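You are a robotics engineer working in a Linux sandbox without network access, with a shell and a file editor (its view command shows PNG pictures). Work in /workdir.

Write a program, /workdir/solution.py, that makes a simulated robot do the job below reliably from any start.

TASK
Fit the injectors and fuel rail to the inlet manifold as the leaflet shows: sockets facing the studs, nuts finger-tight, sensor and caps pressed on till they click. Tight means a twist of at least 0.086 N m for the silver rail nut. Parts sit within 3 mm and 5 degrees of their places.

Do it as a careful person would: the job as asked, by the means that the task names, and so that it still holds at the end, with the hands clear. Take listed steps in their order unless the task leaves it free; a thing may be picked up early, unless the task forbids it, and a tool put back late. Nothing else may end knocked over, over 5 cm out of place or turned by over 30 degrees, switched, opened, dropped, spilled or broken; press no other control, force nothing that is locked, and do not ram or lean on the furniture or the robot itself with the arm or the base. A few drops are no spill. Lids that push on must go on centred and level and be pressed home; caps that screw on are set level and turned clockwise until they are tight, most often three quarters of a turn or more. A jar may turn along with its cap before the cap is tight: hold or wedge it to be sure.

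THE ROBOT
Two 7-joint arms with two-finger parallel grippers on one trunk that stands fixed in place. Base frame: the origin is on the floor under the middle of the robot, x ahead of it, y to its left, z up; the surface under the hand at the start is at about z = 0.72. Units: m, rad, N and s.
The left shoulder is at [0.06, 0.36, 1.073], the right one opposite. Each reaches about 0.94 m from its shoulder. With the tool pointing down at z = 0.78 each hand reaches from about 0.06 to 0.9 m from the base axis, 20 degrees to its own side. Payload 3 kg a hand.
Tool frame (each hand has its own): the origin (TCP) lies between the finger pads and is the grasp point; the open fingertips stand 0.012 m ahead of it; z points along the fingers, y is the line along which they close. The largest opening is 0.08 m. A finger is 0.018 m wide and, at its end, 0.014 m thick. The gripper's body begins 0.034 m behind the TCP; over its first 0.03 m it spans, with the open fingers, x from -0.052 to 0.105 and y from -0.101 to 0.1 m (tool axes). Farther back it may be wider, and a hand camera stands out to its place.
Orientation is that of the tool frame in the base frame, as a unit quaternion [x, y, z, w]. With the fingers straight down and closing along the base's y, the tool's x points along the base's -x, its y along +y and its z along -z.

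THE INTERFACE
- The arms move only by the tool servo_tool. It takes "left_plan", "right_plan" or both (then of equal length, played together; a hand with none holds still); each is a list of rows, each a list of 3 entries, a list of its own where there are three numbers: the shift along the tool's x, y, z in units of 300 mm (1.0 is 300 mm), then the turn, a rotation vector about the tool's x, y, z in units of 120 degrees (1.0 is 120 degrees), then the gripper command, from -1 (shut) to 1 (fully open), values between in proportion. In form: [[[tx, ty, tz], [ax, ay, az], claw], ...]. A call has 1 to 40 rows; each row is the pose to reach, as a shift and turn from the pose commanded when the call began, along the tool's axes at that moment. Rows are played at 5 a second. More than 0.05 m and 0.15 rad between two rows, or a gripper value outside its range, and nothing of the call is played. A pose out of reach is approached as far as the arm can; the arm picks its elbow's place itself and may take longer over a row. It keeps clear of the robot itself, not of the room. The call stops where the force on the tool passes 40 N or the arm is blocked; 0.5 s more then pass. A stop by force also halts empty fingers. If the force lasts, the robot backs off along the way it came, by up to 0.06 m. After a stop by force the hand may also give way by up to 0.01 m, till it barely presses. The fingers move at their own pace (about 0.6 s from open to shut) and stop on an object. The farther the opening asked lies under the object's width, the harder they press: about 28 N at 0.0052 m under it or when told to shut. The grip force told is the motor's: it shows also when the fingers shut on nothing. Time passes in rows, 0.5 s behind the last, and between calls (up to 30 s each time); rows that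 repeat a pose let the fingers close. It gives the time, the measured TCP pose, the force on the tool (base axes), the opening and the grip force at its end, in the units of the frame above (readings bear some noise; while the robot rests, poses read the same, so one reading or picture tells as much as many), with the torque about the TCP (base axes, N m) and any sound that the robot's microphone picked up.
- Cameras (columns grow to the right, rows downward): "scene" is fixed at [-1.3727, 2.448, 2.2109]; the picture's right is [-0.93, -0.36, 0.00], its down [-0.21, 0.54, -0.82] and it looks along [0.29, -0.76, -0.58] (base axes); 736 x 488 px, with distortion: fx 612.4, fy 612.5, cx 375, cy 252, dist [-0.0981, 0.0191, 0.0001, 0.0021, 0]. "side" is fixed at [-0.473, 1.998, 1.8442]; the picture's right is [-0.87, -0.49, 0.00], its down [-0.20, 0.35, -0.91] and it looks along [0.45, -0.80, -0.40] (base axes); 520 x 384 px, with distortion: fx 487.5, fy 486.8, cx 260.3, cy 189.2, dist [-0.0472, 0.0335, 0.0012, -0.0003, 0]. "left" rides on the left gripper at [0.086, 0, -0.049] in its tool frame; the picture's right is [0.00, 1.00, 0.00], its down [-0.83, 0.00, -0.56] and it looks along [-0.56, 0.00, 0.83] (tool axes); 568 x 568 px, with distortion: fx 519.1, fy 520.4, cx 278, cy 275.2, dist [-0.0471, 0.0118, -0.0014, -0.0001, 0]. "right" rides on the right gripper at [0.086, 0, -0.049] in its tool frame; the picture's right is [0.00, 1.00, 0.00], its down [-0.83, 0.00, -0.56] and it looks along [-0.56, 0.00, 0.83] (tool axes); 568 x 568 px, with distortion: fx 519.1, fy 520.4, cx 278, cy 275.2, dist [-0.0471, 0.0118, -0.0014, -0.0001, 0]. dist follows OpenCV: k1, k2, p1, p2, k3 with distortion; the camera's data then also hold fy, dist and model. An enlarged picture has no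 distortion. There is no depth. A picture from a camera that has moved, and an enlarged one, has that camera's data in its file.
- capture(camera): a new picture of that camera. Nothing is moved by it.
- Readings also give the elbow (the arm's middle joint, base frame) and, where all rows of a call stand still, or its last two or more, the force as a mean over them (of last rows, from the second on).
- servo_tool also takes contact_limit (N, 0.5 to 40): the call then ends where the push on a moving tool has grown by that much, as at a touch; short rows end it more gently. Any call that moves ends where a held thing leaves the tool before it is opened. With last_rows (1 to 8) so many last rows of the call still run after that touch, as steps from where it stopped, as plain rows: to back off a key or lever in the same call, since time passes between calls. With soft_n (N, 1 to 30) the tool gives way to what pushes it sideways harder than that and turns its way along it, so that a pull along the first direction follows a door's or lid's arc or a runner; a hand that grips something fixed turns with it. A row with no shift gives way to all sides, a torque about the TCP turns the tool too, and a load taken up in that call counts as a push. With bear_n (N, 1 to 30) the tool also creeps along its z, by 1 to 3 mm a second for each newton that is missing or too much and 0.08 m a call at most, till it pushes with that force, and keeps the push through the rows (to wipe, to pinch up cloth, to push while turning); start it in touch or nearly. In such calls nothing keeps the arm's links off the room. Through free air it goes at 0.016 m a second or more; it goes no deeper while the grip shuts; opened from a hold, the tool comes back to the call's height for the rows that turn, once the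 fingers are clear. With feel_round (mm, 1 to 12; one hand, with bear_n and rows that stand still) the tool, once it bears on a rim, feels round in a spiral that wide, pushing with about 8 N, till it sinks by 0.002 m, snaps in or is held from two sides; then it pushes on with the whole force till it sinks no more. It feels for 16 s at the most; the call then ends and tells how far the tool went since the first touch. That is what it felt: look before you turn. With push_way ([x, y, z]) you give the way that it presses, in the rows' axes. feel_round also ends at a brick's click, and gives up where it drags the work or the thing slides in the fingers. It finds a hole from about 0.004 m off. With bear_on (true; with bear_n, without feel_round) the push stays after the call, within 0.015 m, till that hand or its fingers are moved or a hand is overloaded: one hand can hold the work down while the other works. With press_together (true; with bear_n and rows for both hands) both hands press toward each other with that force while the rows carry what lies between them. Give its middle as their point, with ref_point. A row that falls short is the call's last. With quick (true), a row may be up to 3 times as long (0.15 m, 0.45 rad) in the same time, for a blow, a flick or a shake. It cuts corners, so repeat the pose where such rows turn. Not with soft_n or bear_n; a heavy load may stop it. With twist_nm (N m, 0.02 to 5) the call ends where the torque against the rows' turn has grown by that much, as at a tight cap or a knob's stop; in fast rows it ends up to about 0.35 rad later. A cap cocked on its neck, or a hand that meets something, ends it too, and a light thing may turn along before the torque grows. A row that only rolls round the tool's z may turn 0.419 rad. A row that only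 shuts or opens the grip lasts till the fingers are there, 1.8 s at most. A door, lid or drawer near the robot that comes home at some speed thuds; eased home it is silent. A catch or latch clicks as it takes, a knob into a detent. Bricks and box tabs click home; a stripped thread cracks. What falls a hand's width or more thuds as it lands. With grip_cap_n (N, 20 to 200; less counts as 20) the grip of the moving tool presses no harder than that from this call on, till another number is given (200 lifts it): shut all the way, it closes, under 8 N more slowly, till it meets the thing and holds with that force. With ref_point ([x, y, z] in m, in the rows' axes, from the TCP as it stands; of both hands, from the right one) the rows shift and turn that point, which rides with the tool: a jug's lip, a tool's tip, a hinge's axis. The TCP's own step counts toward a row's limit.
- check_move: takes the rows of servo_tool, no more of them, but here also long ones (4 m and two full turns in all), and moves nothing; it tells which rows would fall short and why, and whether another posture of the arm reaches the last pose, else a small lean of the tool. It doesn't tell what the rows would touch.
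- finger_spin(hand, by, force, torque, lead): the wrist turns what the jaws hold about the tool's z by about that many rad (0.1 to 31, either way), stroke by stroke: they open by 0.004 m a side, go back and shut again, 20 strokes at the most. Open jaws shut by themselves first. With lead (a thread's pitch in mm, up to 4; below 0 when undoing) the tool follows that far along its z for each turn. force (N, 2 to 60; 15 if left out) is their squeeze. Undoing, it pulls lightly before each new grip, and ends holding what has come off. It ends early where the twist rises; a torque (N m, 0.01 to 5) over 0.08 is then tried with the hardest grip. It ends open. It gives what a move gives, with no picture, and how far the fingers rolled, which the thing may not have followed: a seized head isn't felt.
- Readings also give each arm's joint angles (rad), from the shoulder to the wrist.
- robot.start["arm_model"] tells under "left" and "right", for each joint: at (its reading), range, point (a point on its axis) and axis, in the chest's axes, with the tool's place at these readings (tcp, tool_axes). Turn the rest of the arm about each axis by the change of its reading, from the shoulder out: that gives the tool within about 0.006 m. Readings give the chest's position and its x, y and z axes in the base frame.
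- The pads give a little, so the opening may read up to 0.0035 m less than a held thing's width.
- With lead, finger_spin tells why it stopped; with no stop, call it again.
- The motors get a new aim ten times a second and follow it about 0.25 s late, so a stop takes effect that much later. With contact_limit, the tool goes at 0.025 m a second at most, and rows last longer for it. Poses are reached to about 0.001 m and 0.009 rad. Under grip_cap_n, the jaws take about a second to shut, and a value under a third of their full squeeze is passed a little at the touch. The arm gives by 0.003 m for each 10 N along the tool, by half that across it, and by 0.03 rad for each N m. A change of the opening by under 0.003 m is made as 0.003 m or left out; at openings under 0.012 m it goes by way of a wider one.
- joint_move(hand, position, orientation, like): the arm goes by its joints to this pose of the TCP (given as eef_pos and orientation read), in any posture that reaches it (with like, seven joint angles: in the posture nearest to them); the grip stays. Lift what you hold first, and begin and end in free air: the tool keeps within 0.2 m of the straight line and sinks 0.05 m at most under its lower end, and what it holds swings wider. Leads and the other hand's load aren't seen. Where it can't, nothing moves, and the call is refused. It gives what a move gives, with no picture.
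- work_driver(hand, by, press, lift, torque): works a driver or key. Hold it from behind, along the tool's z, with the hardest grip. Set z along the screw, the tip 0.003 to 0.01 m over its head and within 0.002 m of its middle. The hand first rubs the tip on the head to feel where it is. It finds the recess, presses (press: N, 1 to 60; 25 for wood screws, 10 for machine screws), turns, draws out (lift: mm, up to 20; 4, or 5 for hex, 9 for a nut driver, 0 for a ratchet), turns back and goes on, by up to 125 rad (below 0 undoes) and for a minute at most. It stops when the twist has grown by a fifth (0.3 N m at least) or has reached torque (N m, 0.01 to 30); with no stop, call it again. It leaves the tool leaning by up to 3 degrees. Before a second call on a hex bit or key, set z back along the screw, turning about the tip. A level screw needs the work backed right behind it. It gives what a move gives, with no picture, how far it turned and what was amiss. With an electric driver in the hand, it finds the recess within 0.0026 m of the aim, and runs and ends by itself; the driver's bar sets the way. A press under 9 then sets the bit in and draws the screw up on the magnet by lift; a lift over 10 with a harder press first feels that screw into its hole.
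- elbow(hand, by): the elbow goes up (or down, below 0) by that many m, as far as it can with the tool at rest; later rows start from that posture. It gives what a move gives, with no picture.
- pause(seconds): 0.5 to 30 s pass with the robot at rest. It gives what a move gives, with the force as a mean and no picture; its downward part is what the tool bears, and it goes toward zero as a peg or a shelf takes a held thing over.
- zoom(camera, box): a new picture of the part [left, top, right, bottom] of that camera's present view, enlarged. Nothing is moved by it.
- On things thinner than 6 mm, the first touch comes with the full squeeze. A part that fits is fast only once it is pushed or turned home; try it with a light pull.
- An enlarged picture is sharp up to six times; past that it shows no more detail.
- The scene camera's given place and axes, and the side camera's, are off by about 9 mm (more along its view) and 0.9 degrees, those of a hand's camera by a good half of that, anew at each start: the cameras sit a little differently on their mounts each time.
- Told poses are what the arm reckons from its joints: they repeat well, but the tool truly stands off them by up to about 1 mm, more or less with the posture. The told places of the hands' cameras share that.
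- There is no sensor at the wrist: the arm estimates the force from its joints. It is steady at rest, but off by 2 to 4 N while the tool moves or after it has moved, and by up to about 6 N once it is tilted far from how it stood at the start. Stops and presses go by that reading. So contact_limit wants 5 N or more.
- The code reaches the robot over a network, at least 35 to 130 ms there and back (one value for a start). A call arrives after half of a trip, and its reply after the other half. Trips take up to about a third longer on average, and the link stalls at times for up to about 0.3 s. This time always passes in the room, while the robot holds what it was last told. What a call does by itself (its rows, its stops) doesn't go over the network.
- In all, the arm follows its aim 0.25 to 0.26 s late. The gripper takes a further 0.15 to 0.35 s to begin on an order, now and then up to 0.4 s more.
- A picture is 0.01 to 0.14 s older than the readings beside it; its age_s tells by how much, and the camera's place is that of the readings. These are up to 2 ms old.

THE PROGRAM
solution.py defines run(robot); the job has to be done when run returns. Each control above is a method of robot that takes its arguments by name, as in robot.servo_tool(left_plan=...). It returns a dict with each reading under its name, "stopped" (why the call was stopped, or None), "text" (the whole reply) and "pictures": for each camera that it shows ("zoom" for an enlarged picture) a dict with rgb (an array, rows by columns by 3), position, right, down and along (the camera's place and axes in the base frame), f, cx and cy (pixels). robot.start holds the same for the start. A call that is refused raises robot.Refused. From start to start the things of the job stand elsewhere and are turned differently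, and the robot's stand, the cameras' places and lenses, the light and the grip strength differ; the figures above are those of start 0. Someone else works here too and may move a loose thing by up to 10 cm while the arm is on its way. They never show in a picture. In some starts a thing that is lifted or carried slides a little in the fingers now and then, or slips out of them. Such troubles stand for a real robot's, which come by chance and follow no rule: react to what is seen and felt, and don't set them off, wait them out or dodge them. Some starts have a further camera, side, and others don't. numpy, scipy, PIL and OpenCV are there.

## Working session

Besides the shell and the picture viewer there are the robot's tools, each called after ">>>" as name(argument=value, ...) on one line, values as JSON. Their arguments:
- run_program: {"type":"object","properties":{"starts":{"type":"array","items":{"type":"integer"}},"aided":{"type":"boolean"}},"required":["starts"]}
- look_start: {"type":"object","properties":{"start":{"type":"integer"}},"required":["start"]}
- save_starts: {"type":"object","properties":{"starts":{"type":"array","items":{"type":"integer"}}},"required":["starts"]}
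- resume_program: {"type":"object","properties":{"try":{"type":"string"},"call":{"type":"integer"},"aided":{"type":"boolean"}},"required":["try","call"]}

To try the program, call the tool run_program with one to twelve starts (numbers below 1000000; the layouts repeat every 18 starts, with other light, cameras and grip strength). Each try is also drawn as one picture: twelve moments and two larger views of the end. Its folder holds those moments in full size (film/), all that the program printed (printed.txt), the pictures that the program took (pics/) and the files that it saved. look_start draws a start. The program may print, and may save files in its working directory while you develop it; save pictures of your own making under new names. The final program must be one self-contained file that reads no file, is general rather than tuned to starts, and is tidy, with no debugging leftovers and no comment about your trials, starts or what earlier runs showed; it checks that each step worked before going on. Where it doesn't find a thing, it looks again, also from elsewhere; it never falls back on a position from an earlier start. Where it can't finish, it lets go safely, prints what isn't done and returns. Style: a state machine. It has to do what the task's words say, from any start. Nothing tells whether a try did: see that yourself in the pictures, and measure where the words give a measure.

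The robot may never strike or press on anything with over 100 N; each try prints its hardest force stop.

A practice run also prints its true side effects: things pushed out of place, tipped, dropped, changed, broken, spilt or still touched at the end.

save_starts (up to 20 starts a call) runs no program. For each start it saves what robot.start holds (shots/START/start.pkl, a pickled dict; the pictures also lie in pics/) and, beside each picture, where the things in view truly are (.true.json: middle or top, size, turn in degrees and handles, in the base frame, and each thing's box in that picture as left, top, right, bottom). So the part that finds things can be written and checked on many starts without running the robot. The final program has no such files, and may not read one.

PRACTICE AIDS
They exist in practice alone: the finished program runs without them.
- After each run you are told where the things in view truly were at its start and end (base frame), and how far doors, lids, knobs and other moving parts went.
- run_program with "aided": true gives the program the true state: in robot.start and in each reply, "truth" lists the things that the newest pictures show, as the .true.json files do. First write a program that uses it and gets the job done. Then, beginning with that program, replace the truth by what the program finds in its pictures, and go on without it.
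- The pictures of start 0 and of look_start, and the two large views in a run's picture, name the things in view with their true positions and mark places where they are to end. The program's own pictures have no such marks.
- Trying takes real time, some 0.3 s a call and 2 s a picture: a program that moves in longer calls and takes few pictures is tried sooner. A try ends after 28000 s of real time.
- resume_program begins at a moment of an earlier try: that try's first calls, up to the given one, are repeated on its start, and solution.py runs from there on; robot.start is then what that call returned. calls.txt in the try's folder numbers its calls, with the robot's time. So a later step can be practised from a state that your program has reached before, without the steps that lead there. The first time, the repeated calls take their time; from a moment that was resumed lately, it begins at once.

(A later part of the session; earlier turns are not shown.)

```bash
cd /workdir && cat src/a_geometry.py src/b_things.py
```

```text
"""Fit seals, injectors, spacers, fuel rail, nuts, caps and air sensor to the inlet manifold.

The hand cameras find every thing by fitting a model of it to their pictures. A planner picks
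grasps that the arms reach without touching anything, and a state machine takes the parts through
the leaflet's steps, checking each before it goes on.
"""
import itertools
import math
from collections import Counter, namedtuple
from dataclasses import dataclass, field
from functools import cache, cached_property

import cv2
import numpy as np
from scipy.spatial.transform import Rotation

MM = 1e-3
DEG = math.pi / 180
EX, EY, EZ = np.eye(3)
inverse = np.linalg.inv


# ---------------------------------------------------------------------------------------------
# Poses (4 x 4 matrices) and shapes
# ---------------------------------------------------------------------------------------------

def norm(v):
    return np.linalg.norm(v, axis=-1)


def unit(v):
    v = np.asarray(v, float)
    return v / np.maximum(norm(v), 1e-12)[..., None]


def pose(rotation=None, place=(0, 0, 0)):
    T = np.eye(4)
    if rotation is not None:
        T[:3, :3] = rotation[:3, :3]
    T[:3, 3] = place
    return T


def shift(x=0.0, y=0.0, z=0.0):
    return pose(None, (x, y, z))


def turn(vector):
    return pose(cv2.Rodrigues(np.asarray(vector, float))[0])


def nudge(x):
    """The pose that shifts by x[:3] and turns by the rotation vector x[3:6]."""
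    return pose(turn(x[3:6]), x[:3])


def apply(T, points):
    return np.asarray(points) @ T[:3, :3].T + T[:3, 3]


def moved(T, by):
    """T shifted by a vector in the outer frame."""
    return pose(T, T[:3, 3] + by)


def rotation_vector(T):
    return Rotation.from_matrix(T[..., :3, :3]).as_rotvec()


def gap(A, B):
    """Distance and angle between two poses."""
    return norm(A[:3, 3] - B[:3, 3]), norm(rotation_vector(inverse(A) @ B))


def between(A, B, share):
    return pose(A @ turn(share * rotation_vector(inverse(A) @ B)), A[:3, 3] + share * (B[:3, 3] - A[:3, 3]))


def angle(a, b):
    return math.acos(np.clip(unit(a) @ unit(b), -1, 1))


def swing(a, b):
    """The least turn that takes the direction a to the direction b."""
    axis = np.cross(a, b)
    return turn((unit(axis) if norm(axis) > 1e-9 else frame_about(a)[:, 0]) * angle(a, b))


def frame_about(axis):
    """A rotation whose z is the given axis."""
    z = unit(axis)
    x = unit(np.cross(EY, z)) if abs(z[1]) < 0.9 else unit(np.cross(z, EZ))
    return np.column_stack([x, np.cross(z, x), z])


def jittered(poses, length, arc, random):
    """Poses moved at random along and about their own axes."""
    by = np.tile(np.eye(4), (len(poses), 1, 1))
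    by[:, :3, :3] = Rotation.from_rotvec(random.normal(size=(len(poses), 3)) * arc).as_matrix()
    by[:, :3, 3] = random.normal(size=(len(poses), 3)) * length
    return poses @ by


def spins(count, over=2 * math.pi):
    return np.array([turn(EZ * over * k / count) for k in range(count)])


Solid = namedtuple('Solid', 'centre half radii colour corners')    # a box has no radii


class Shape:
    """A rigid body of cones and boxes, with the edges that a camera sees. It is built in mm."""

    def __init__(self, spacing=1.0):
        self.spacing = spacing
        self.solids = []
        self.creases = []       # (points, tangents, normal of the face that shows them, lift)
        self.sides = []         # (points on the axis, radii, axis, two normals that bound the side)

    def ring(self, base, axis, radius, height, facing=0, sunk=0.0):
        """A round edge; one that is sunk into a solid counts as lying that much farther out."""
        R = frame_about(axis)
        a = np.linspace(0, 2 * math.pi, max(16, round(2 * math.pi * radius / self.spacing)), endpoint=False)
        local = np.column_stack([radius * np.cos(a), radius * np.sin(a), np.full(len(a), height)])
        tangents = np.column_stack([-np.sin(a), np.cos(a), 0 * a]) @ R.T
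        normal = np.tile(facing * R[:, 2], (len(a), 1))
        self.creases.append(((local @ R.T + base) * MM, tangents, normal, normal * sunk * MM))
        return self

    def line(self, a, b):
        a, b = np.array(a, float), np.array(b, float)
        s = self._steps(norm(b - a))
        none = np.zeros((len(s), 3))
        self.creases.append(((a + s[:, None] * (b - a)) * MM, none + unit(b - a), none, none))
        return self

    def lathe(self, base, axis, profile, colour=None, rings=(), edges=True):
        """A body turned about an axis; the profile lists (radius, height) from the base on."""
        base, R = np.array(base, float), frame_about(axis)
        a = np.linspace(0, 2 * math.pi, 16, endpoint=False)
        circle = np.column_stack([np.cos(a), np.sin(a), 0 * a]) @ R.T
        for (r0, h0), (r1, h1) in zip(profile, profile[1:]):
            if h1 > h0:
                low, high, wide = base + R[:, 2] * h0, base + R[:, 2] * h1, max(r0, r1)
                self.solids.append(Solid(pose(R, (low + high) / 2 * MM), np.array([wide, wide, (h1 - h0) / 2]) * MM,
                                         (r0 * MM, r1 * MM), colour,
                                         np.vstack([low + r0 * circle, high + r1 * circle]) * MM))
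                if edges and h1 - h0 > 2:
                    self._side(low, high, r0, r1)
        for index in rings:
            self.ring(base, axis, *profile[index])
        return self

    def box(self, low, high, colour=None, fillet=0.0, edges=True, at=np.eye(4)):
        low, high = np.array(low, float), np.array(high, float)
        middle, half = (low + high) / 2, (high - low) / 2
        centre, size = at @ pose(None, middle * MM), (half - 0.3 * fillet) * MM
        corners = apply(centre, size * list(itertools.product((-1, 1), repeat=3)))
        self.solids.append(Solid(centre, size, None, colour, corners))
        R, origin = at[:3, :3], at[:3, 3] / MM
        for k, su, sv in itertools.product(range(3), (-1, 1), (-1, 1)) if edges else ():
            along, u, v = np.eye(3)[k], su * np.eye(3)[(k + 1) % 3], sv * np.eye(3)[(k + 2) % 3]
            a, b = (R @ (middle + (u + v + s * along) * (half - fillet)) + origin for s in (-1, 1))
            if fillet:
                self._side(a, b, fillet, fillet, (R @ u, R @ v))
            elif half[k] > 1.5:
                self.line(a, b)
        return self

    def _steps(self, length):
        count = max(2, round(length / self.spacing))
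        return (np.arange(count) + 0.5) / count

    def _side(self, a, b, r0, r1, bounds=np.zeros((2, 3))):
        s = self._steps(norm(b - a))
        self.sides.append(((a + s[:, None] * (b - a)) * MM, (r0 + s * (r1 - r0)) * MM,
                           np.tile(unit(b - a), (len(s), 1)), np.tile(bounds, (len(s), 1, 1))))

    @cached_property
    def corners(self):
        return np.vstack([solid.corners for solid in self.solids])

    @cached_property
    def middle(self):
        return (self.corners.min(0) + self.corners.max(0)) / 2

    @cached_property
    def radius(self):
        return norm(self.corners - self.middle).max()

    @cached_property
    def skin(self):
        return self.surface(4 * MM, 16 * MM)

    def surface(self, finest, coarsest):
        """Points all over the surface, closer together on small solids than on large ones."""
        points = []
        for centre, half, radii, _, _ in self.solids:
            step = np.clip(np.median(half) / 2.2, finest, coarsest)
            axes = [np.linspace(-h, h, max(2, round(2 * h / step) + 1)) for h in half]
            grid = np.stack(np.meshgrid(*axes), -1).reshape(-1, 3)
            grid = grid[(np.abs(grid) > half - 1e-9).any(1)]
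            if radii is not None:
                out = np.abs(grid[:, :2]).max(1) / half[0] * np.interp(grid[:, 2], (-half[2], half[2]), radii)
                grid[:, :2] = unit(grid[:, :2]) * out[:, None]
            points.append(apply(centre, grid))
        return np.vstack(points)

    def edges(self, eye):
        """The edge points that face an eye, their tangents, and the points to test for being hidden."""
        found = []
        if self.creases:
            p, tangent, normal, lift = (np.concatenate(column) for column in zip(*self.creases))
            found.append((p, tangent, p + lift, ((eye - p) * normal).sum(1) >= 0))
        if self.sides:
            p, radius, axis, bounds = (np.concatenate(column) for column in zip(*self.sides))
            out = eye - p
            out -= axis * (out * axis).sum(1, keepdims=True)
            lean = np.minimum(radius / np.maximum(norm(out), 1e-9), 1)[:, None]
            for sign in (-1, 1):
                normal = lean * unit(out) + sign * np.sqrt(1 - lean ** 2) * np.cross(axis, unit(out))
                rim = p + radius[:, None] * normal
                facing = (np.einsum('nij,nj->ni', bounds, normal) >= 0).all(1) & (lean[:, 0] < 0.7)
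                found.append((rim, axis, rim, facing))
        points, tangents, probes, facing = (np.concatenate(column) for column in zip(*found))
        return points[facing], tangents[facing], probes[facing]

    def placed(self, T):
        return [solid._replace(centre=T @ solid.centre, corners=apply(T, solid.corners)) for solid in self.solids]


def hidden(solids, eye, points, slack=0.25 * MM):
    """Which points lie behind one of the solids, seen from the eye."""
    result = np.zeros(len(points), bool)
    if not len(points):
        return result
    middle = points.mean(0)
    sight, spread = middle - eye, norm(points - middle).max()
    for centre, half, radii, _, _ in solids:
        share = np.clip((centre[:3, 3] - eye) @ sight / (sight @ sight), 0, 1)
        if norm(eye + share * sight - centre[:3, 3]) > spread + norm(half):
            continue
        back = inverse(centre)
        start = apply(back, points)
        way = apply(back, eye) - start
        way[np.abs(way) < 1e-9] = 1e-9
        size = np.maximum(half - slack, 0.5 * half)
        t0, t1 = (-size - start) / way, (size - start) / way
        near, far = np.minimum(t0, t1), np.maximum(t0, t1)
        if radii is None:
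            near, far = near.max(1), far.min(1)
        else:
            a = (way[:, :2] ** 2).sum(1)
            b = -(start[:, :2] * way[:, :2]).sum(1) / a
            reach = b * b - ((start[:, :2] ** 2).sum(1) - (min(radii) - slack) ** 2) / a
            root = np.sqrt(np.maximum(reach, 0))
            near, far = np.maximum(near[:, 2], b - root), np.minimum(far[:, 2], b + root)
        result |= np.maximum(near, 0) < np.minimum(far, 1)
    return result


def distance(solids, points, limit=0.03):
    """The distance from each point to the nearest of the solids, up to a limit; below zero inside."""
    best = np.full(len(points), limit)
    columns = np.ascontiguousarray(points.T)
    least, most = columns.min(1, initial=np.inf), columns.max(1, initial=-np.inf)
    for centre, half, radii, _, corners in solids:
        low, high = corners.min(0) - limit, corners.max(0) + limit
        if (low > most).any() or (high < least).any():
            continue
        near = np.flatnonzero((columns[2] < high[2]) & (columns[0] > low[0]) & (columns[0] < high[0])
                              & (columns[1] > low[1]) & (columns[1] < high[1]))
        if not len(near):
            continue
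        x, y, z = np.abs(centre[:3, :3].T @ (columns[:, near] - centre[:3, 3:]))
        out = np.array([x - half[0], y - half[1], z - half[2]] if radii is None
                       else [np.hypot(x, y) - half[0], z - half[2]])
        signed = np.sqrt((np.maximum(out, 0) ** 2).sum(0)) + np.minimum(out.max(0), 0)
        best[near] = np.minimum(best[near], signed)
    return best


# ---------------------------------------------------------------------------------------------
# The things of the job
# ---------------------------------------------------------------------------------------------
# The manifold's frame lies on the bench under the middle boss; the studs stand toward -x, and y
# runs along the row of bosses. A part's frame lies in its lower end, with the same axes once the
# part is fitted.

NOTHING, GREEN, BLUE, RED, YELLOW, BLACK, GREY, METAL, PLATE, WOOD, PAPER = range(11)
ORIGIN = (0, 0, 0)
BOSSES = [(0, y) for y in (-78, 0, 78)]
STUDS = [(-40, y) for y in (-39, 39)]
PORT, NIPPLE, VALVE = (75, 60), (75, -60), (0, -88)
RACK_HOLES = [(35, y) for y in (215, 270, 325)]
BLOCK_HOLE = (35, 405)


def manifold_shape():
    shape = Shape(1.0)
    shape.box((-70, -135, 0), (110, 135, 6), PLATE)
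    shape.box((-62, -112, 1), (-52, 112, 50), GREY, fillet=3)
    shape.lathe((75, 0, 36), EY, [(30, -105), (30, 95)], GREY)
    shape.lathe((75, 0, 36), EY, [(31, -125), (31, -105), (30, -105), (30, -104)], GREY, edges=False)
    shape.lathe((75, 0, 36), EY, [(26, -140), (26, -125)], GREY, edges=False)
    shape.lathe((75, 0, 36), EY, [(31, 95), (31, 116)], GREY, edges=False)
    for x, y in itertools.product((-60, 100), (-125, 125)):
        shape.lathe((x, y, 0), EZ, [(7, 6), (7, 10)], GREY, edges=False)
    for x, y in BOSSES:
        shape.lathe((0, y, 26), EX, [(17, -52), (17, 75)], GREY)
        shape.lathe((x, y, 0), EZ, [(14, 26), (14, 56.5)], GREY)
        shape.lathe((x, y, 0), EZ, [(14, 56.5), (14, 60.5)], GREY, edges=False)
        shape.ring((x, y, 0), EZ, 9.9, 59.6, 1, sunk=1).ring((x, y, 0), EZ, 13.5, 60.5)
        shape.ring((-62, y, 26.3), -EX, 13.8, 0.05, 1)
    for x, y in STUDS:
        shape.lathe((x, y, 0), EZ, [(11, 6), (8.5, 109), (3.9, 109), (3.9, 154.1), (3, 155)], GREY, (1, 2, 4))
    shape.lathe((*PORT, 0), EZ, [(15, 36), (15, 80), (14.5, 80.5)], GREY, (2,))
    shape.ring((*PORT, 0), EZ, 6.8, 79.6, 1, sunk=1)
    shape.lathe((*NIPPLE, 0), EZ, [(9, 36), (9, 72)], GREY, (1,))
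    shape.lathe((*NIPPLE, 0), EZ, [(3.6, 72), (3.6, 83), (2.6, 84)], YELLOW, (0, 1, 2))
    return shape


def holder_shape(low, high, holes, radius):
    shape = Shape(1.0).box(low, high, WOOD, fillet=0.6)
    for x, y in holes:
        shape.ring((x, y, 0), EZ, radius, high[2] - 1, 1, sunk=1).ring((x, y, 0), EZ, radius + 1, high[2], 1)
    return shape


def leaflet_shape():
    """A tent card; its frame lies under the middle of the front edge, with x toward the back."""
    shape = Shape(5.0)
    for foot, run in ((0, 134), (193, -59)):
        shape.box((-1, -210, 0), (1, 210, math.hypot(run, 265)), PAPER,
                  at=shift(foot * MM) @ turn(EY * math.atan2(run, 265)))
    return shape


def bush_shape(radius, height, bore, colour):
    shape = Shape(0.4).lathe(ORIGIN, EZ, [(radius, 0.3), (radius, height - 0.3)], colour)
    for end, facing in ((0, -1), (height, 1)):
        shape.ring(ORIGIN, EZ, radius, end - 0.6 * facing)
        shape.ring(ORIGIN, EZ, bore, end - facing, facing, sunk=1)
    return shape


def cap_shape(colour):
    shape = Shape(0.4).lathe(ORIGIN, EZ, [(7.5, 0.3), (7.5, 16.6)], colour)
    shape.ring(ORIGIN, EZ, 7.5, 0.6).ring(ORIGIN, EZ, 7.5, 13).ring(ORIGIN, EZ, 6.6, 17, 1)
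    return shape.ring(ORIGIN, EZ, 4, 0, -1)


def nut_shape():
    shape = Shape(0.4).lathe(ORIGIN, EZ, [(8.5, 0), (8.5, 1.5)], METAL, (0, 1))
    for spin in spins(3, math.pi):
        shape.box((-3.75, -6.5, 1.5), (3.75, 6.5, 11), METAL, edges=False, at=spin)
    corners = [apply(spin, (7.5, 0, 0)) for spin in spins(6)]
    for a, b in zip(corners, corners[1:] + corners[:1]):
        shape.line(a + 11 * EZ, b + 11 * EZ).line(a + 2.5 * EZ, a + 11 * EZ)
    return shape.ring(ORIGIN, EZ, 4.25, 11, 1).ring(ORIGIN, EZ, 4.25, 0, -1)


def injector_shape():
    shape = Shape(0.5)
    shape.lathe(ORIGIN, EZ, [(3.5, 0), (4.55, 1.5), (4.55, 24), (8.4, 24), (8.4, 40.3)], METAL, (0, 3))
    shape.lathe(ORIGIN, EZ, [(8.5, 40.3), (8.5, 65.3), (7.8, 66)], BLUE, (0, 1, 2))
    shape.lathe(ORIGIN, EZ, [(5.5, 66), (5.5, 77.8), (4.2, 80)], METAL, (1, 2))
    shape.ring(ORIGIN, EZ, 5.6, 73.8).ring(ORIGIN, EZ, 5.6, 76.4)
    return shape.box((-21.8, -7, 50), (-6, 7, 62), BLACK, fillet=1.5)


def sensor_shape():
    shape = Shape(0.5).lathe(ORIGIN, EZ, [(5.05, 0), (6.55, 2), (6.55, 13)], BLACK, (0,))
    shape.box((-11.9, -10.9, 13), (11.9, 10.9, 29), BLACK, fillet=2.5)
    return shape.box((-26, -7, 17), (-11, 7, 27), METAL, fillet=1.2)


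def rail_shape():
    shape = Shape(1.0).box((-9.4, -100, 10.6), (9.4, 100, 28), YELLOW, fillet=2.5)
    for x, y in BOSSES:
        shape.lathe((x, y, 0), EZ, [(10.5, 0), (10.5, 11)], YELLOW, (0,))
    for x, y in STUDS:
        shape.box((-50, y - 10, 24), (-8, y + 10, 28), YELLOW, fillet=0.8).ring((x, y, 0), EZ, 4.7, 27.5, 1, sunk=1)
    shape.lathe((*VALVE, 0), EZ, [(3.65, 28), (3.65, 39), (2.65, 40)], YELLOW, (0, 1, 2))
    return shape.lathe((0, 0, 19.2), EY, [(3.85, 100), (3.85, 122)], YELLOW, (1,))


def hand_shape():
    """The gripper's body with its camera and the wrist, in the tool frame."""
    shape = Shape()
    for x, y, front in ((16, 89, -34), (12, 96, -36), (20, 90, -38), (12, 102, -41), (18.5, 98, -46), (27, 25, -60)):
        shape.box((-x, -y, -112), (x, y, front), edges=False)
    shape.box((-51, -17, -80), (-20, 17, -44.5), edges=False)
    shape.box((-11.5, -12, -28), (11.5, 12, -4.5), edges=False, at=shift(82.5 * MM, 0, -51 * MM) @ turn(-0.6 * EY))
    shape.box((0, -7, -5), (75, 7, 5), edges=False, at=shift(25 * MM, 0, -95 * MM) @ turn(-0.45 * EY))
    shape.box((30, -28, -155), (92, 28, -112), edges=False, at=turn(45 * DEG * EZ))
    return shape.lathe(ORIGIN, EZ, [(48, -260), (48, -110)], edges=False)


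def finger_shape():
    """The finger on the side of +y, with its pad at y = 0."""
    shape = Shape().box((-9, 0, -6), (9, 14, 12), edges=False)
    return shape.box((-9.5, 5, -15), (9.5, 20, -6), edges=False).box((-10.5, 8, -34), (10.5, 26, -15), edges=False)


MANIFOLD, LEAFLET, HAND, FINGER = manifold_shape(), leaflet_shape(), hand_shape(), finger_shape()
RACK = holder_shape((15, 190, 0), (55, 350, 30), RACK_HOLES, 5)
BLOCK = holder_shape((15, 385, 0), (55, 425, 20), [BLOCK_HOLE], 7)


def finger_poses(opening):
    return [spin @ shift(0, opening / 2, 0) for spin in spins(2)]


def resting(shape, R, point):
    """The pose in which a shape, turned by R, touches the level z = 0 with one of its points over the origin."""
    x, y, _ = apply(R, point)
    return pose(R, (-x, -y, -apply(R, shape.corners)[:, 2].min()))


@dataclass(eq=False)
class Kind:
    name: str
    count: int
    shape: Shape
    colour: int             # the colour that it is found by
    ups: list               # the directions in it that may point up while it rests
    usual: int = 1          # so many of the first of those are the usual ones,
    steady: int = 3         # and so many are fit to put it down in
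    symmetry: int = 1       # in so many turns about its z it looks the same
    reversible: bool = False

    @cached_property
    def key(self):
        """The middle of its body of that colour."""
        solids = [solid for solid in self.shape.solids if solid.colour == self.colour]
        return max(solids, key=lambda solid: solid.half.prod()).centre[:3, 3]

    @cached_property
    def rests(self):
        """Its poses on a level surface, with the key over the origin."""
        return [resting(self.shape, swing(up, EZ), self.key) for up in self.ups]


ROUND = 24
SEAL = Kind('seal', 3, bush_shape(9.5, 12, 5, GREEN), GREEN, [EZ, EX], symmetry=ROUND, reversible=True)
INJECTOR = Kind('injector', 3, injector_shape(), BLUE, [(0.07, 1, 0), (0.07, -1, 0), -EX, (0.95, 0, 0.32)], 2, 2)
SPACER = Kind('spacer', 2, bush_shape(8.5, 30, 4.6, BLACK), BLACK, [EZ, EX], symmetry=ROUND, reversible=True)
RAIL = Kind('fuel rail', 1, rail_shape(), YELLOW, [EZ, (-1, 0, -0.07), (0.52, 0, 0.85), (0, -0.065, -1)], 1, 2)
NUT = Kind('rail nut', 2, nut_shape(), METAL, [EZ, -EZ, (0, 1, -0.21)], symmetry=6)
RED_CAP = Kind('red cap', 1, cap_shape(RED), RED, [EZ, -EZ, EX], symmetry=ROUND)
YELLOW_CAP = Kind('yellow cap', 1, cap_shape(YELLOW), YELLOW, [EZ, -EZ, EX], symmetry=ROUND)
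SENSOR = Kind('air sensor', 1, sensor_shape(), BLACK, [EY, -EY, -EX, -EZ, (0.64, 0, 0.76)], 2, 4)
KINDS = [RAIL, INJECTOR, SEAL, RED_CAP, YELLOW_CAP, SENSOR, SPACER, NUT]
```

```bash
cd /workdir && cat src/c_vision.py
```

```text
# ---------------------------------------------------------------------------------------------
# Pictures, and fitting shapes to them
# ---------------------------------------------------------------------------------------------

class Camera:
    """What has been learnt about a hand camera: its place on the tool and its colour cast."""

    def __init__(self, mount):
        self.mount = mount
        self.cast = None


class View:
    """An undistorted picture from a hand camera."""

    def __init__(self, picture, camera, tool, opening):
        self.rgb = picture['rgb'].astype(np.float32)
        self.f, self.centre = picture['f'], np.array([picture['cx'], picture['cy']])
        self.size = np.array(self.rgb.shape[1::-1])
        self.camera, self.tool, self.opening = camera, tool, opening
        self.fingers = [solid for T in finger_poses(opening) for solid in FINGER.placed(tool @ T)]

    @property
    def place(self):
        return self.tool @ self.camera.mount

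    @property
    def eye(self):
        return self.place[:3, 3]

    def project(self, points):
        local = apply(inverse(self.place), points)
        depth = np.maximum(local[..., 2], 0.01)
        return local[..., :2] / depth[..., None] * self.f + self.centre, depth

    def rays(self, pixels):
        """Directions through pixels, of unit depth."""
        flat = (np.asarray(pixels) - self.centre) / self.f
        return np.concatenate([flat, np.ones_like(flat[..., :1])], -1) @ self.place[:3, :3].T

    def on_level(self, pixel, height):
        ray = self.rays(pixel)
        return self.eye + ray * (height - self.eye[2]) / min(ray[2], -1e-3)

    def frames(self, points, border=4):
        pixels, _ = self.project(points)
        return ((pixels > border) & (pixels < self.size - 1 - border)).all(-1)

    def shows(self, point, blockers=(), border=4):
        return self.frames(point, border) and not hidden([*blockers, *self.fingers], self.eye, point[None])[0]

    @cached_property
    def tones(self):
        """Redness, blueness and brightness on a log scale, with the bench at zero."""
        level = np.log(cv2.GaussianBlur(self.rgb, (0, 0), 0.7) + 6)
        tones = np.dstack([level[..., 0] - level[..., 1], level[..., 2] - level[..., 1], level.max(-1)])
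        some = tones[::4, ::4].reshape(-1, 3)
        cast, tolerance = ((0.06, -0.24), 0.15) if self.camera.cast is None else (self.camera.cast, 0.05)
        bench = (np.abs(some[:, :2] - cast) < tolerance).all(1)
        if bench.mean() > 0.3 or self.camera.cast is None:
            cast = np.median(some[bench, :2], 0) if bench.any() else np.array(cast)
            self.camera.cast = cast if self.camera.cast is None else self.camera.cast
        return tones - np.float32([*cast, np.percentile(some[:, 2], 65)])

    @cached_property
    def smooth(self):
        return cv2.GaussianBlur(np.sqrt(self.rgb + 8), (0, 0), 0.8)

    def steps(self, pixels, normals, reach):
        """Where the colour steps along lines through pixels: offsets in pixels, and weights."""
        k = np.arange(-reach - 2, reach + 3, dtype=np.float32)
        line = pixels[:, None] + k[None, :, None] * normals[:, None]
        across = normals[:, None, ::-1] * (1.5, -1.5)
        profile = sum(cv2.remap(self.smooth, (line + s * across).astype(np.float32), None, cv2.INTER_LINEAR,
                                borderMode=cv2.BORDER_REPLICATE) for s in (-1, 0, 1)) / 3
        slope = norm(profile[:, 2:] - profile[:, :-2])
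        a, b, c = slope[:, :-2], slope[:, 1:-1], slope[:, 2:]
        peak = (b > a) & (b >= c) & (b > 0.15)
        return k[2:-2] + np.where(peak, 0.5 * (a - c) / np.minimum(a - 2 * b + c, -1e-6), 0), peak * b * b / (b * b + 0.25)


def likeness(tones, colour):
    """How well pixels fit a colour, from -1 to 1."""
    red, blue, bright = np.moveaxis(tones, -1, 0)
    dull = np.minimum(0.3 - np.abs(red), 0.45 - blue + red) / 0.06
    if colour == GREEN:
        fit = np.minimum(-red - blue - 0.6, -red - 0.25) / 0.2
    elif colour == BLUE:
        fit = (blue - red - 1.0) / 0.1
    elif colour == RED:
        fit = (red - 0.6) / 0.15
    elif colour == YELLOW:
        fit = np.minimum(-blue - 2 * np.maximum(red, 0.08) - 0.02, red + 0.3) / 0.12
    elif colour == BLACK:
        fit = np.minimum.reduce([(-bright - 0.4) / 0.15, (blue - 0.18 * bright - 0.22) / 0.05, (0.45 - blue + red) / 0.08])
    elif colour == PLATE:
        fit = np.minimum(blue - red - 0.42, 1.05 - blue + red) / 0.08
    elif colour == WOOD:
        fit = np.minimum(red - 0.09, -blue - 0.05) / 0.05
    elif colour == METAL:
        fit = np.minimum(np.maximum((blue - 0.065) / 0.035, -0.6), dull)
        fit = np.minimum(fit, np.maximum((bright + 1.0) / 0.25, 0))
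    else:
        fit = np.minimum((blue - 0.05) / 0.03, dull if colour == GREY else 1)
    return np.clip(fit, -1, 1)


def paint(canvas, solids, pixels, depths, value=None):
    """Draw solids in their colours, far ones first, given their corners' pixels and depths."""
    ends = np.cumsum([0] + [len(solid.corners) for solid in solids])
    nearness = np.add.reduceat(depths, ends[:-1]) / np.diff(ends) if solids else []
    fine = np.clip(pixels * 16, -2e5, 2e5).round().astype(np.int32)
    for k in np.argsort(nearness)[::-1]:
        cv2.fillConvexPoly(canvas, cv2.convexHull(fine[ends[k]:ends[k + 1]]), value or solids[k].colour, shift=4)
    return canvas


def silhouette(view, solids, grow=0):
    """The pixels of a view that solids cover."""
    mask = np.zeros(view.rgb.shape[:2], np.uint8)
    if solids:
        paint(mask, solids, *view.project(np.vstack([solid.corners for solid in solids])), value=1)
    return cv2.dilate(mask, np.ones((2 * grow + 1, 2 * grow + 1))) > 0


class Patch:
    """The piece of a view around a point, which tells how well a shape's colours lie on it."""

    def __init__(self, view, shape, point, slack, known=(), mask=None):
        self.view, self.shape, self.to_camera = view, shape, inverse(view.place)
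        pixel, depth = view.project(point)
        half = (shape.radius + slack) * view.f / depth
        self.scale = min(2.0, 60 / half)
        self.origin, count = pixel - half, round(2 * half * self.scale)
        self.grain = depth / view.f / self.scale
        self.weight = 0.2 / depth
        self.area = (self.grain / MM) ** 2 * self.weight
        grid = np.stack(np.meshgrid(np.arange(count), np.arange(count)), -1) / self.scale + self.origin
        tones = cv2.remap(view.tones, grid.astype(np.float32), None, cv2.INTER_LINEAR)
        front = (view.eye + view.rays(grid) * (depth - min(shape.radius, 12 * MM))).reshape(-1, 3)
        self.open = (((grid > 0) & (grid < view.size - 1)).all(-1)
                     & ~hidden([*known, *view.fingers], view.eye, front).reshape(count, count))
        if mask is not None:
            self.open &= cv2.remap(mask.astype(np.uint8), grid.astype(np.float32), None, cv2.INTER_NEAREST) > 0
        self.behind = np.zeros((count, count), np.uint8)
        for low in (True, False):
            if solids := [solid for solid in known if (solid.colour == PLATE) == low]:
                paint(self.behind, solids, *self._project(np.vstack([solid.corners for solid in solids]), np.eye(4)))
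        self.fits = np.zeros((PAPER + 1, count, count), np.float32)
        for colour in {solid.colour for solid in shape.solids}:
            taken = np.isin(self.behind, (GREY, METAL, PAPER) if colour in (GREY, METAL, PAPER) else colour)
            self.fits[colour] = likeness(tones, colour) * self.open * ~taken
        self.bare = np.abs(tones[..., 1]) < 0.09
        self.index = np.arange(count * count)

    def _project(self, points, T):
        local = apply(self.to_camera @ T, points)
        depth = np.maximum(local[:, 2], 0.01)
        return (local[:, :2] / depth[:, None] * self.view.f + self.view.centre - self.origin) * self.scale, depth

    def _labels(self, T):
        return paint(np.zeros(self.open.shape, np.uint8), self.shape.solids, *self._project(self.shape.corners, T))

    def score(self, T):
        labels = self._labels(T).ravel()
        return self.fits.ravel()[labels.astype(np.intp) * len(labels) + self.index].sum() * self.area

    def best_score(self, T):
        """What the score would be if all that shows of the shape had its colours, and how much shows."""
        covered = self._labels(T) > 0
        return (covered & self.open).sum() * self.area, (covered & self.open).sum() / max(covered.sum(), 1)

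    def spill(self, T, colour):
        """The share of a band round the shape that has its colour too, or is neither bench nor a known thing."""
        away = cv2.distanceTransform((self._labels(T) == 0).astype(np.uint8), cv2.DIST_L2, 3) * self.grain
        band = (away > 2 * MM) & (away < 5 * MM) & self.open
        return ((self.fits[colour] > 0) | (~self.bare & (self.behind == 0)))[band].sum() / max(band.sum(), 1)


def climb(patches, T, pivot, axes, step, finest=0.2 * MM, outer=np.eye(4)):
    """Shift and turn a shape along some axes of an outer frame while its colours fit better."""
    lever = 0.6 * patches[0].shape.radius
    best = sum(patch.score(T) for patch in patches)
    while step >= finest:
        for _ in range(12):
            before = best
            for axis in axes:
                for sign in (1, -1):
                    frame = pose(outer, apply(T, pivot))
                    trial = frame @ nudge(np.eye(6)[axis] * sign * (step if axis < 3 else step / lever)) @ inverse(frame) @ T
                    score = sum(patch.score(trial) for patch in patches)
                    if score > best:
                        best, T = score, trial
                        break
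            if best == before:
                break
        step /= 2
    return best, T


def quality(patches, T):
    """How well a shape's colours fit, from -1 to 1."""
    return sum(patch.score(T) for patch in patches) / max(sum(patch.best_score(T)[0] for patch in patches), 1.0)


def edge_terms(view, shape, T, blockers, blur):
    """For each edge point in sight: its place, how its pixel follows a shift, and the steps near it."""
    eye, back = view.eye, inverse(T)
    points, tangents, probes = shape.edges(apply(back, eye))
    points, tangents, probes = apply(T, points), tangents @ T[:3, :3].T, apply(T, probes)
    keep = np.flatnonzero(view.frames(points, 6))
    keep = keep[~hidden([*shape.placed(T), *blockers, *view.fingers], eye, probes[keep])]
    if len(keep) < 5:
        return None
    pixels, depth = view.project(points[keep])
    normals = unit((view.project(points[keep] + 1e-4 * tangents[keep])[0] - pixels)[:, ::-1] * (1, -1))
    scale = view.f / depth
    slope = np.column_stack([normals, -(normals * (pixels - view.centre)).sum(1) / view.f]) * scale[:, None]
    width = np.maximum(blur * scale, 0.7)
    return points[keep], slope @ view.place[:3, :3].T, width, view.steps(pixels, normals, min(60, math.ceil(3 * width.max()) + 1))


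def lever_terms(points, slopes, frame):
    """How the pixels follow a small shift and turn in a frame."""
    slopes = slopes @ frame[:3, :3]
    return np.hstack([slopes, np.cross(apply(inverse(frame), points), slopes)])


def fit_edges(shape, T, views, spread, blur, frame=None, blockers=(), calibrate=False):
    """Move a shape till its edges lie on the pictures'; give its pose and the share of edges found.

    spread is how far it may shift (mm) and turn (degrees) in the frame, blur how far off the edges
    may be at first. To calibrate, the camera's mount and each view's own small error move too.
    """
    frame = pose(None, apply(T, shape.middle)) if frame is None else frame
    units = np.array([MM] * 3 + [DEG] * 3)
    sigma = np.maximum(spread, 1e-3) * units
    if calibrate:
        sigma = np.concatenate([sigma, (4, 4, 10, 0.6, 0.6, 0.6) * units] + [(0.3, 0.3, 0.3, 0.03, 0.03, 0.03) * units] * len(views))
    x, start, found = np.zeros(len(sigma)), T, 0.0
    mount = views[0].camera.mount
    for width in np.geomspace(blur, 0.12 * MM, round(2 * math.log(blur / MM) + 6)):
        terms = []
        for k, view in enumerate(views):
            if (seen := edge_terms(view, shape, T, blockers, width)) is not None:
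                points, slopes, widths, (offsets, weights) = seen
                J = np.zeros((len(points), len(x)))
                J[:, :6] = lever_terms(points, slopes, frame)
                if calibrate:
                    J[:, 6:12] = J[:, 12 + 6 * k:18 + 6 * k] = -lever_terms(points, slopes, view.place)
                    offsets = offsets - (J[:, 12:] @ x[12:])[:, None]
                terms.append((J, widths, offsets, weights))
        if not terms:
            return start, 0.0
        dx = np.zeros(len(x))
        for _ in range(6):
            H, g, shares = np.diag(sigma ** -2.0), -x / sigma ** 2, []
            for J, widths, offsets, weights in terms:
                near = weights * np.exp(-0.5 * ((offsets - (J @ dx)[:, None]) / widths[:, None]) ** 2)
                total = near.sum(1)
                weight = total / (total + 0.15) / widths ** 2 * shape.spacing / 6
                H += J.T @ (J * weight[:, None])
                g += J.T @ (weight * (near * offsets).sum(1) / np.maximum(total, 1e-9))
                shares.append(near.max(1))
            dx = np.linalg.solve(H, g)
        x += dx
        T, found = frame @ nudge(x[:6]) @ inverse(frame) @ start, np.concatenate(shares).mean()
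        if calibrate:
            views[0].camera.mount = mount @ nudge(x[6:12])
    return T, found
```

```bash
cd /workdir && cat src/d_bench.py
```

```text
# ---------------------------------------------------------------------------------------------
# What is where on the bench
# ---------------------------------------------------------------------------------------------

BENCH_HEIGHT = 0.72
LEVEL, FREE = (0, 1, 5), range(6)


@dataclass(eq=False)
class Part:
    kind: Kind
    pose: np.ndarray
    views: list = field(default_factory=list)
    trust: float = 1.0      # how well it fits its pictures
    merit: float = 0.0      # how much of them it explains
    sharp: float = 0.0      # the share of its edges that they show
    fitted: bool = False
    standing: bool = False  # in a hole or on a peg
    inspected: bool = False
    clicked: bool = False

    @property
    def point(self):
        return apply(self.pose, self.kind.key)

    @property
    def solids(self):
        return self.kind.shape.placed(self.pose)


def blobs(mask):
    """The middles and areas of the connected pieces of a mask."""
    mask = cv2.morphologyEx(mask.astype(np.uint8), cv2.MORPH_OPEN, np.ones((3, 3)))
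    _, _, stats, middles = cv2.connectedComponentsWithStats(mask)
    return list(zip(middles[1:], stats[1:, cv2.CC_STAT_AREA]))


def pixels_of(mask, step=4):
    return np.argwhere(mask[::step, ::step])[:, ::-1] * float(step)


class Bench:
    """The bench top with the manifold, its holders, the leaflet and the parts."""

    def __init__(self):
        self.height = BENCH_HEIGHT
        self.outline = self.manifold = self.leaflet = None
        self.parts = []
        self.refuted = []       # parts that a closer look has not borne out

    @property
    def fixture(self):
        if self.manifold is None:
            return []
        return [solid for shape in (MANIFOLD, RACK, BLOCK) for solid in shape.placed(self.manifold)]

    @property
    def card(self):
        return [] if self.leaflet is None else LEAFLET.placed(self.leaflet)

    def solids(self, without=None):
        return self.fixture + self.card + [solid for part in self.parts if part is not without for solid in part.solids]

    def loose(self, kind):
        return [part for part in self.parts if part.kind is kind and not part.fitted]

    def missing(self, kind):
        return kind.count - sum(part.kind is kind for part in self.parts)

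    def ground(self, view, pixels):
        rays = view.rays(pixels)
        return view.eye + rays * ((self.height - view.eye[2]) / np.minimum(rays[..., 2:], -1e-3))

    def top_mask(self, view):
        """The pixels whose rays end on the bench top."""
        points = self.ground(view, np.stack(np.meshgrid(*(np.arange(0, n, 8.0) + 4 for n in view.size)), -1))
        sides = np.roll(self.outline, -1, 0) - self.outline
        to = points[..., None, :2] - self.outline
        inside = (sides[:, 0] * to[..., 1] - sides[:, 1] * to[..., 0] >= 0).all(-1)
        return cv2.resize(inside.astype(np.uint8), tuple(view.size), interpolation=cv2.INTER_NEAREST) > 0

    def find_outline(self, views):
        points = []
        for view in views:
            plain = (np.abs(view.tones[..., :2]) < 0.05).all(-1).astype(np.uint8)
            plain = cv2.morphologyEx(cv2.medianBlur(plain, 5), cv2.MORPH_OPEN, np.ones((31, 31)))
            points.append(self.ground(view, pixels_of(plain))[:, :2])
        points = np.vstack(points)
        self.outline = cv2.convexHull(points[norm(points) < 1.6].astype(np.float32))[:, 0].astype(float)

    def find_large(self, shape, colour, views, starts):
        """Place a large thing that stands on the bench where most of its colour is seen."""
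        masks = [self.top_mask(view) & ~silhouette(view, self.fixture + view.fingers, 8) for view in views]
        seen = [self.ground(view, pixels_of(cv2.medianBlur(((likeness(view.tones, colour) > 0) & mask).astype(np.uint8), 15)))
                for view, mask in zip(views, masks)]
        if sum(map(len, seen)) < 300:
            return None
        middle = np.median(np.vstack(seen), 0)
        best = np.argsort([-(norm(points - middle) < shape.radius).sum() for points in seen])[:3]
        patches = [Patch(views[k], shape, middle, 0.08, mask=masks[k]) for k in best]
        poses = [pose(None, middle) @ spin @ shift(-x) for spin in spins(18) for x in starts]
        poses.sort(key=lambda T: -sum(patch.score(T) for patch in patches))
        _, T = max((climb(patches, T, shape.middle, LEVEL, 32 * MM, 1 * MM) for T in poses[:6]), key=lambda found: found[0])
        return T if quality(patches, T) > 0.4 else None

    def patches(self, kind, point, views, part=None, slack=8 * MM):
        known = self.solids(part)
        ahead = [(view, point + unit(view.eye - point) * 12 * MM) for view in views]
        near = sorted((view for view, front in ahead if view.shows(front, known)), key=lambda view: norm(view.eye - point))
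        slack += norm(kind.key - kind.shape.middle)
        return [Patch(view, kind.shape, point, slack, known) for view in near[:3]]

    def leans(self, kind, T):
        """Whether a part may rest on the manifold or a holder and not just on the bench."""
        return distance(self.fixture, apply(T, kind.shape.skin)).min() < 1.5 * MM

    def explain(self, kind, view, pixel, views):
        """The part of a kind that best explains a blob."""
        options = []
        for point in self.seeds(kind, view, pixel, views):
            patches = self.patches(kind, point, views)
            raised = point[2] > self.height + 20 * MM or distance(self.fixture, point[None])[0] < 12 * MM
            found = []
            for rest in kind.rests if patches else ():
                height = apply(rest, kind.key)[2]
                x, y, z = (point if raised else view.on_level(pixel, self.height + height)) - height * EZ
                upright = kind.symmetry > 1 and abs(rest[2, 2]) > 0.99
                poses = [shift(x, y, z) @ spin @ rest for spin in spins(1 if upright else 18)]
                if raised and not upright:
                    poses += [T @ shift(*kind.key) @ turn(tip * np.cross(rest[2, :3], EZ)) @ shift(*-kind.key)
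                              for T in poses for tip in (-0.6, 0.6)]
                poses.sort(key=lambda T: -sum(patch.score(T) for patch in patches))
                found += [climb(patches, T, kind.key, FREE if raised else LEVEL, kind.shape.radius / 5, 0.4 * MM)
                          for T in poses[:2]]
            found.sort(key=lambda entry: -entry[0])
            options += [self.judge(kind, T, patches, raised) for score, T in found[:4] if score > max(0.8 * found[0][0], 0)]
        return max((part for part in options if not self.is_decoy(part)), key=lambda part: part.merit, default=None)

    def judge(self, kind, T, patches, raised, part=None):
        """Fit a part's edges, and weigh how well it then explains the pictures."""
        views, blockers = [patch.view for patch in patches], self.solids(part)
        free = raised or self.leans(kind, T)
        spread = (2, 2, 3, 6, 6, 6) if free else (2, 2, 0.3, 0, 0, 6)
        if not free and kind is NUT:
            spread = (2, 2, 0.3, 0, 0, 30)
        T, found = fit_edges(kind.shape, T, views, spread, 1.5 * MM, blockers=blockers)
        shown = max(patch.best_score(T)[1] for patch in patches)
        spill = np.mean([patch.spill(T, kind.colour) for patch in patches])
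        trust = (quality(patches, T) - spill) * min(1.0, shown / 0.6) * min(1.0, found / 0.5) ** 2
        area = sum(patch.score(T) for patch in patches) / sum(patch.weight * patch.best_score(T)[1] + 1e-6 for patch in patches)
        usual = any(angle(T[2, :3], up) < 12 * DEG for up in kind.ups[:kind.usual])
        merit = max(area, 0) * (found + 0.3) * (1 - spill) * (1.12 if usual else 1) * (0.95 if raised else 1)
        return Part(kind, T, views, trust, merit, found)

    def refit(self, part, views):
        """The part as new views, together with its old ones, show it; None if it isn't there."""
        kind = part.kind
        fresh = self.patches(kind, part.point, views, part)
        if not fresh:
            return None
        raised = part.standing or part.fitted or self.leans(kind, part.pose)
        patches = self.patches(kind, part.point, views + part.views, part) if raised else fresh
        starts = part.pose, climb(patches, part.pose, kind.key, FREE if raised else LEVEL, 2 * MM)[1]
        seen = max((self.judge(kind, T, patches, raised, part) for T in starts), key=lambda seen: seen.sharp)
        return seen if seen.sharp > 0.3 and quality(fresh, seen.pose) > -0.05 else None

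    def in_hand(self, part, view, width):
        """The pose of a held part of some width; it may have slid, swung or been squashed between the pads."""
        shape, known, across = part.kind.shape, self.solids(part), view.tool[:3, 1]
        down = unit(np.cross(across, np.cross(-EZ, across)))
        frame = pose(np.column_stack([np.cross(across, down), across, down]), view.tool[:3, 3])
        squash = min(view.opening / width, 1) if part.kind is SEAL else 1
        guess = view.tool @ np.diag([1, squash, 1, 1]) @ inverse(view.tool) @ part.pose
        patches = [Patch(view, shape, apply(guess, shape.middle), 15 * MM, known)]
        small = shape.radius < 0.02
        slid = max((climb(patches, moved(guess, by * down), apply(inverse(guess), frame[:3, 3]), (2,) if small else (2, 4),
                          2 * MM, outer=frame) for by in (0, 5 * MM, 10 * MM)), key=lambda found: found[0])[1]
        spread = (0.15, 0.3, 1.5, 0.3, 0.3, 0.3) if part.kind is SEAL else (1, 0.3, 1.5, 0.7, 4, 3 if part.kind is INJECTOR else 0.7)
        fits = [fit_edges(shape, T, [view], spread, 1.5 * MM, frame, known) for T in (guess, slid)]
        merits = [2 * found + quality(patches, T) - 0.1 * k - 0.3 * angle(T[:3, 2], guess[:3, 2]) for k, (T, found) in enumerate(fits)]
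        return fits[np.argmax(merits)][0] @ inverse(guess) @ part.pose

    def near_seat(self, part, home, views):
        """The pose of a part that should sit at home, but may stand proud or turned; None if it isn't there."""
        shape, known = part.kind.shape, self.solids(part)
        patches = [Patch(view, shape, apply(home, shape.middle), 15 * MM, known) for view in views]
        proud = max((climb(patches, moved(home, by * EZ), part.kind.key, (2, 3, 4, 5), 2 * MM) for by in (0, 6 * MM, 12 * MM)),
                    key=lambda found: found[0])[1]
        spread = (0.7, 0.7, 2, 2, 2, 30 if part.kind is NUT else 5)
        starts = [home @ spin for spin in spins(3 if part.kind is NUT else 1, math.pi / 3)]
        fits = [fit_edges(shape, T, views, spread, 1.5 * MM, blockers=known) for T in (proud, *starts)]
        sunk = [apply(home, shape.middle)[2] - apply(T, shape.middle)[2] > 3 * MM for T, _ in fits]
        merits = [found + quality(patches, T) - 0.1 * (k == 0) - 0.3 * sunk[k] for k, (T, found) in enumerate(fits)]
        return fits[np.argmax(merits)][0] if max(merits) > 0.45 else None

    def drift(self, view, shape):
        """By how much a close view shows the fixture off its known place, as the arm's own errors make it."""
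        blockers = [solid for part in self.parts for solid in part.solids]
        T, found = fit_edges(shape, self.manifold, [view], (0.8, 0.8, 0.6, 0, 0, 0), 1.2 * MM, blockers=blockers)
        return (T[:3, 3] - self.manifold[:3, 3]) * (found > 0.35)

    def seeds(self, kind, view, pixel, views):
        """Where along a blob's ray a part may be: on the bench, or on the fixture if other views agree."""
        low = view.on_level(pixel, self.height + apply(kind.rests[0], kind.key)[2])
        points = low + unit(view.eye - low) * np.arange(4, 170, 2)[:, None] * MM
        room = distance(self.fixture, points)
        if room.min() < 0:
            points, room = points[np.flatnonzero(room < 0)[-1]:], room[np.flatnonzero(room < 0)[-1]:]
        if not ((room > 3 * MM) & (room < 18 * MM)).any():
            return [low]
        points = points[(room > 3 * MM) & (room < 18 * MM)]
        votes = -points[:, 2]
        for other in views:
            pixels = other.project(points)[0][:, None] + list(itertools.product((-4, 0, 4), repeat=2))
            tones = cv2.remap(other.tones, pixels.astype(np.float32), None, cv2.INTER_LINEAR)
            votes = votes + (likeness(tones, kind.colour).mean(1) + 1) * other.frames(points)
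        return [low, points[votes.argmax()]]

    def scan(self, views, fresh=None):
        """Add the parts that the views, or the fresh ones among them, show and that aren't known yet."""
        fresh = fresh or views
        tops = [self.top_mask(view) & ~silhouette(view, self.card + view.fingers, 5) for view in fresh]
        for colour in (BLUE, YELLOW, GREEN, RED, BLACK, METAL):
            kinds = [kind for kind in KINDS if kind.colour == colour and (self.missing(kind) or self.loose(kind))]
            wanted = any(self.missing(kind) for kind in kinds)
            found = []
            for view, top in zip(fresh, tops) if kinds else ():
                skip = [solid for solid in self.fixture
                        if not wanted or colour in (BLACK, METAL) or solid.colour == colour]
                skip += [solid for part in self.parts for solid in part.solids]
                for pixel, area in blobs((likeness(view.tones, colour) > 0) & top & ~silhouette(view, skip, 3)):
                    found.append((area * (view.project(self.ground(view, pixel))[1] / view.f / MM) ** 2, pixel, view))
            for area, pixel, view in sorted(found, key=lambda blob: -blob[0]):
                column, row = pixel.round().astype(int)
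                if silhouette(view, [solid for part in self.parts for solid in part.solids], 4)[row, column]:
                    continue
                options = [self.explain(kind, view, pixel, views) for kind in kinds
                           if 0.1 < area / (math.pi * kind.shape.radius * min(kind.shape.radius, 12 * MM) / MM ** 2) < 2]
                if options := [part for part in options if part and part.trust > 0.2]:
                    self.add(max(options, key=lambda part: part.merit), views)

    def is_decoy(self, part):
        return sum(other.kind is part.kind and norm(other.point - part.point) < 0.01
                   and angle(other.pose[2, :3], part.pose[2, :3]) < 15 * DEG for other in self.refuted) > 1

    def forget(self, part):
        self.parts.remove(part)
        self.refuted.append(Part(part.kind, part.pose))

    def add(self, part, views):
        """Enter a part; if there are too many of its kind, drop the one that is least sure."""
        self.parts.append(part)
        if self.missing(part.kind) < 0:
            def sureness(other):
                unseen = not any(view in other.views for view in views)
                return other.trust - (0.4 if unseen and norm(other.point - part.point) < 0.12 else 0)
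            self.parts.remove(min(self.loose(part.kind), key=sureness))
```

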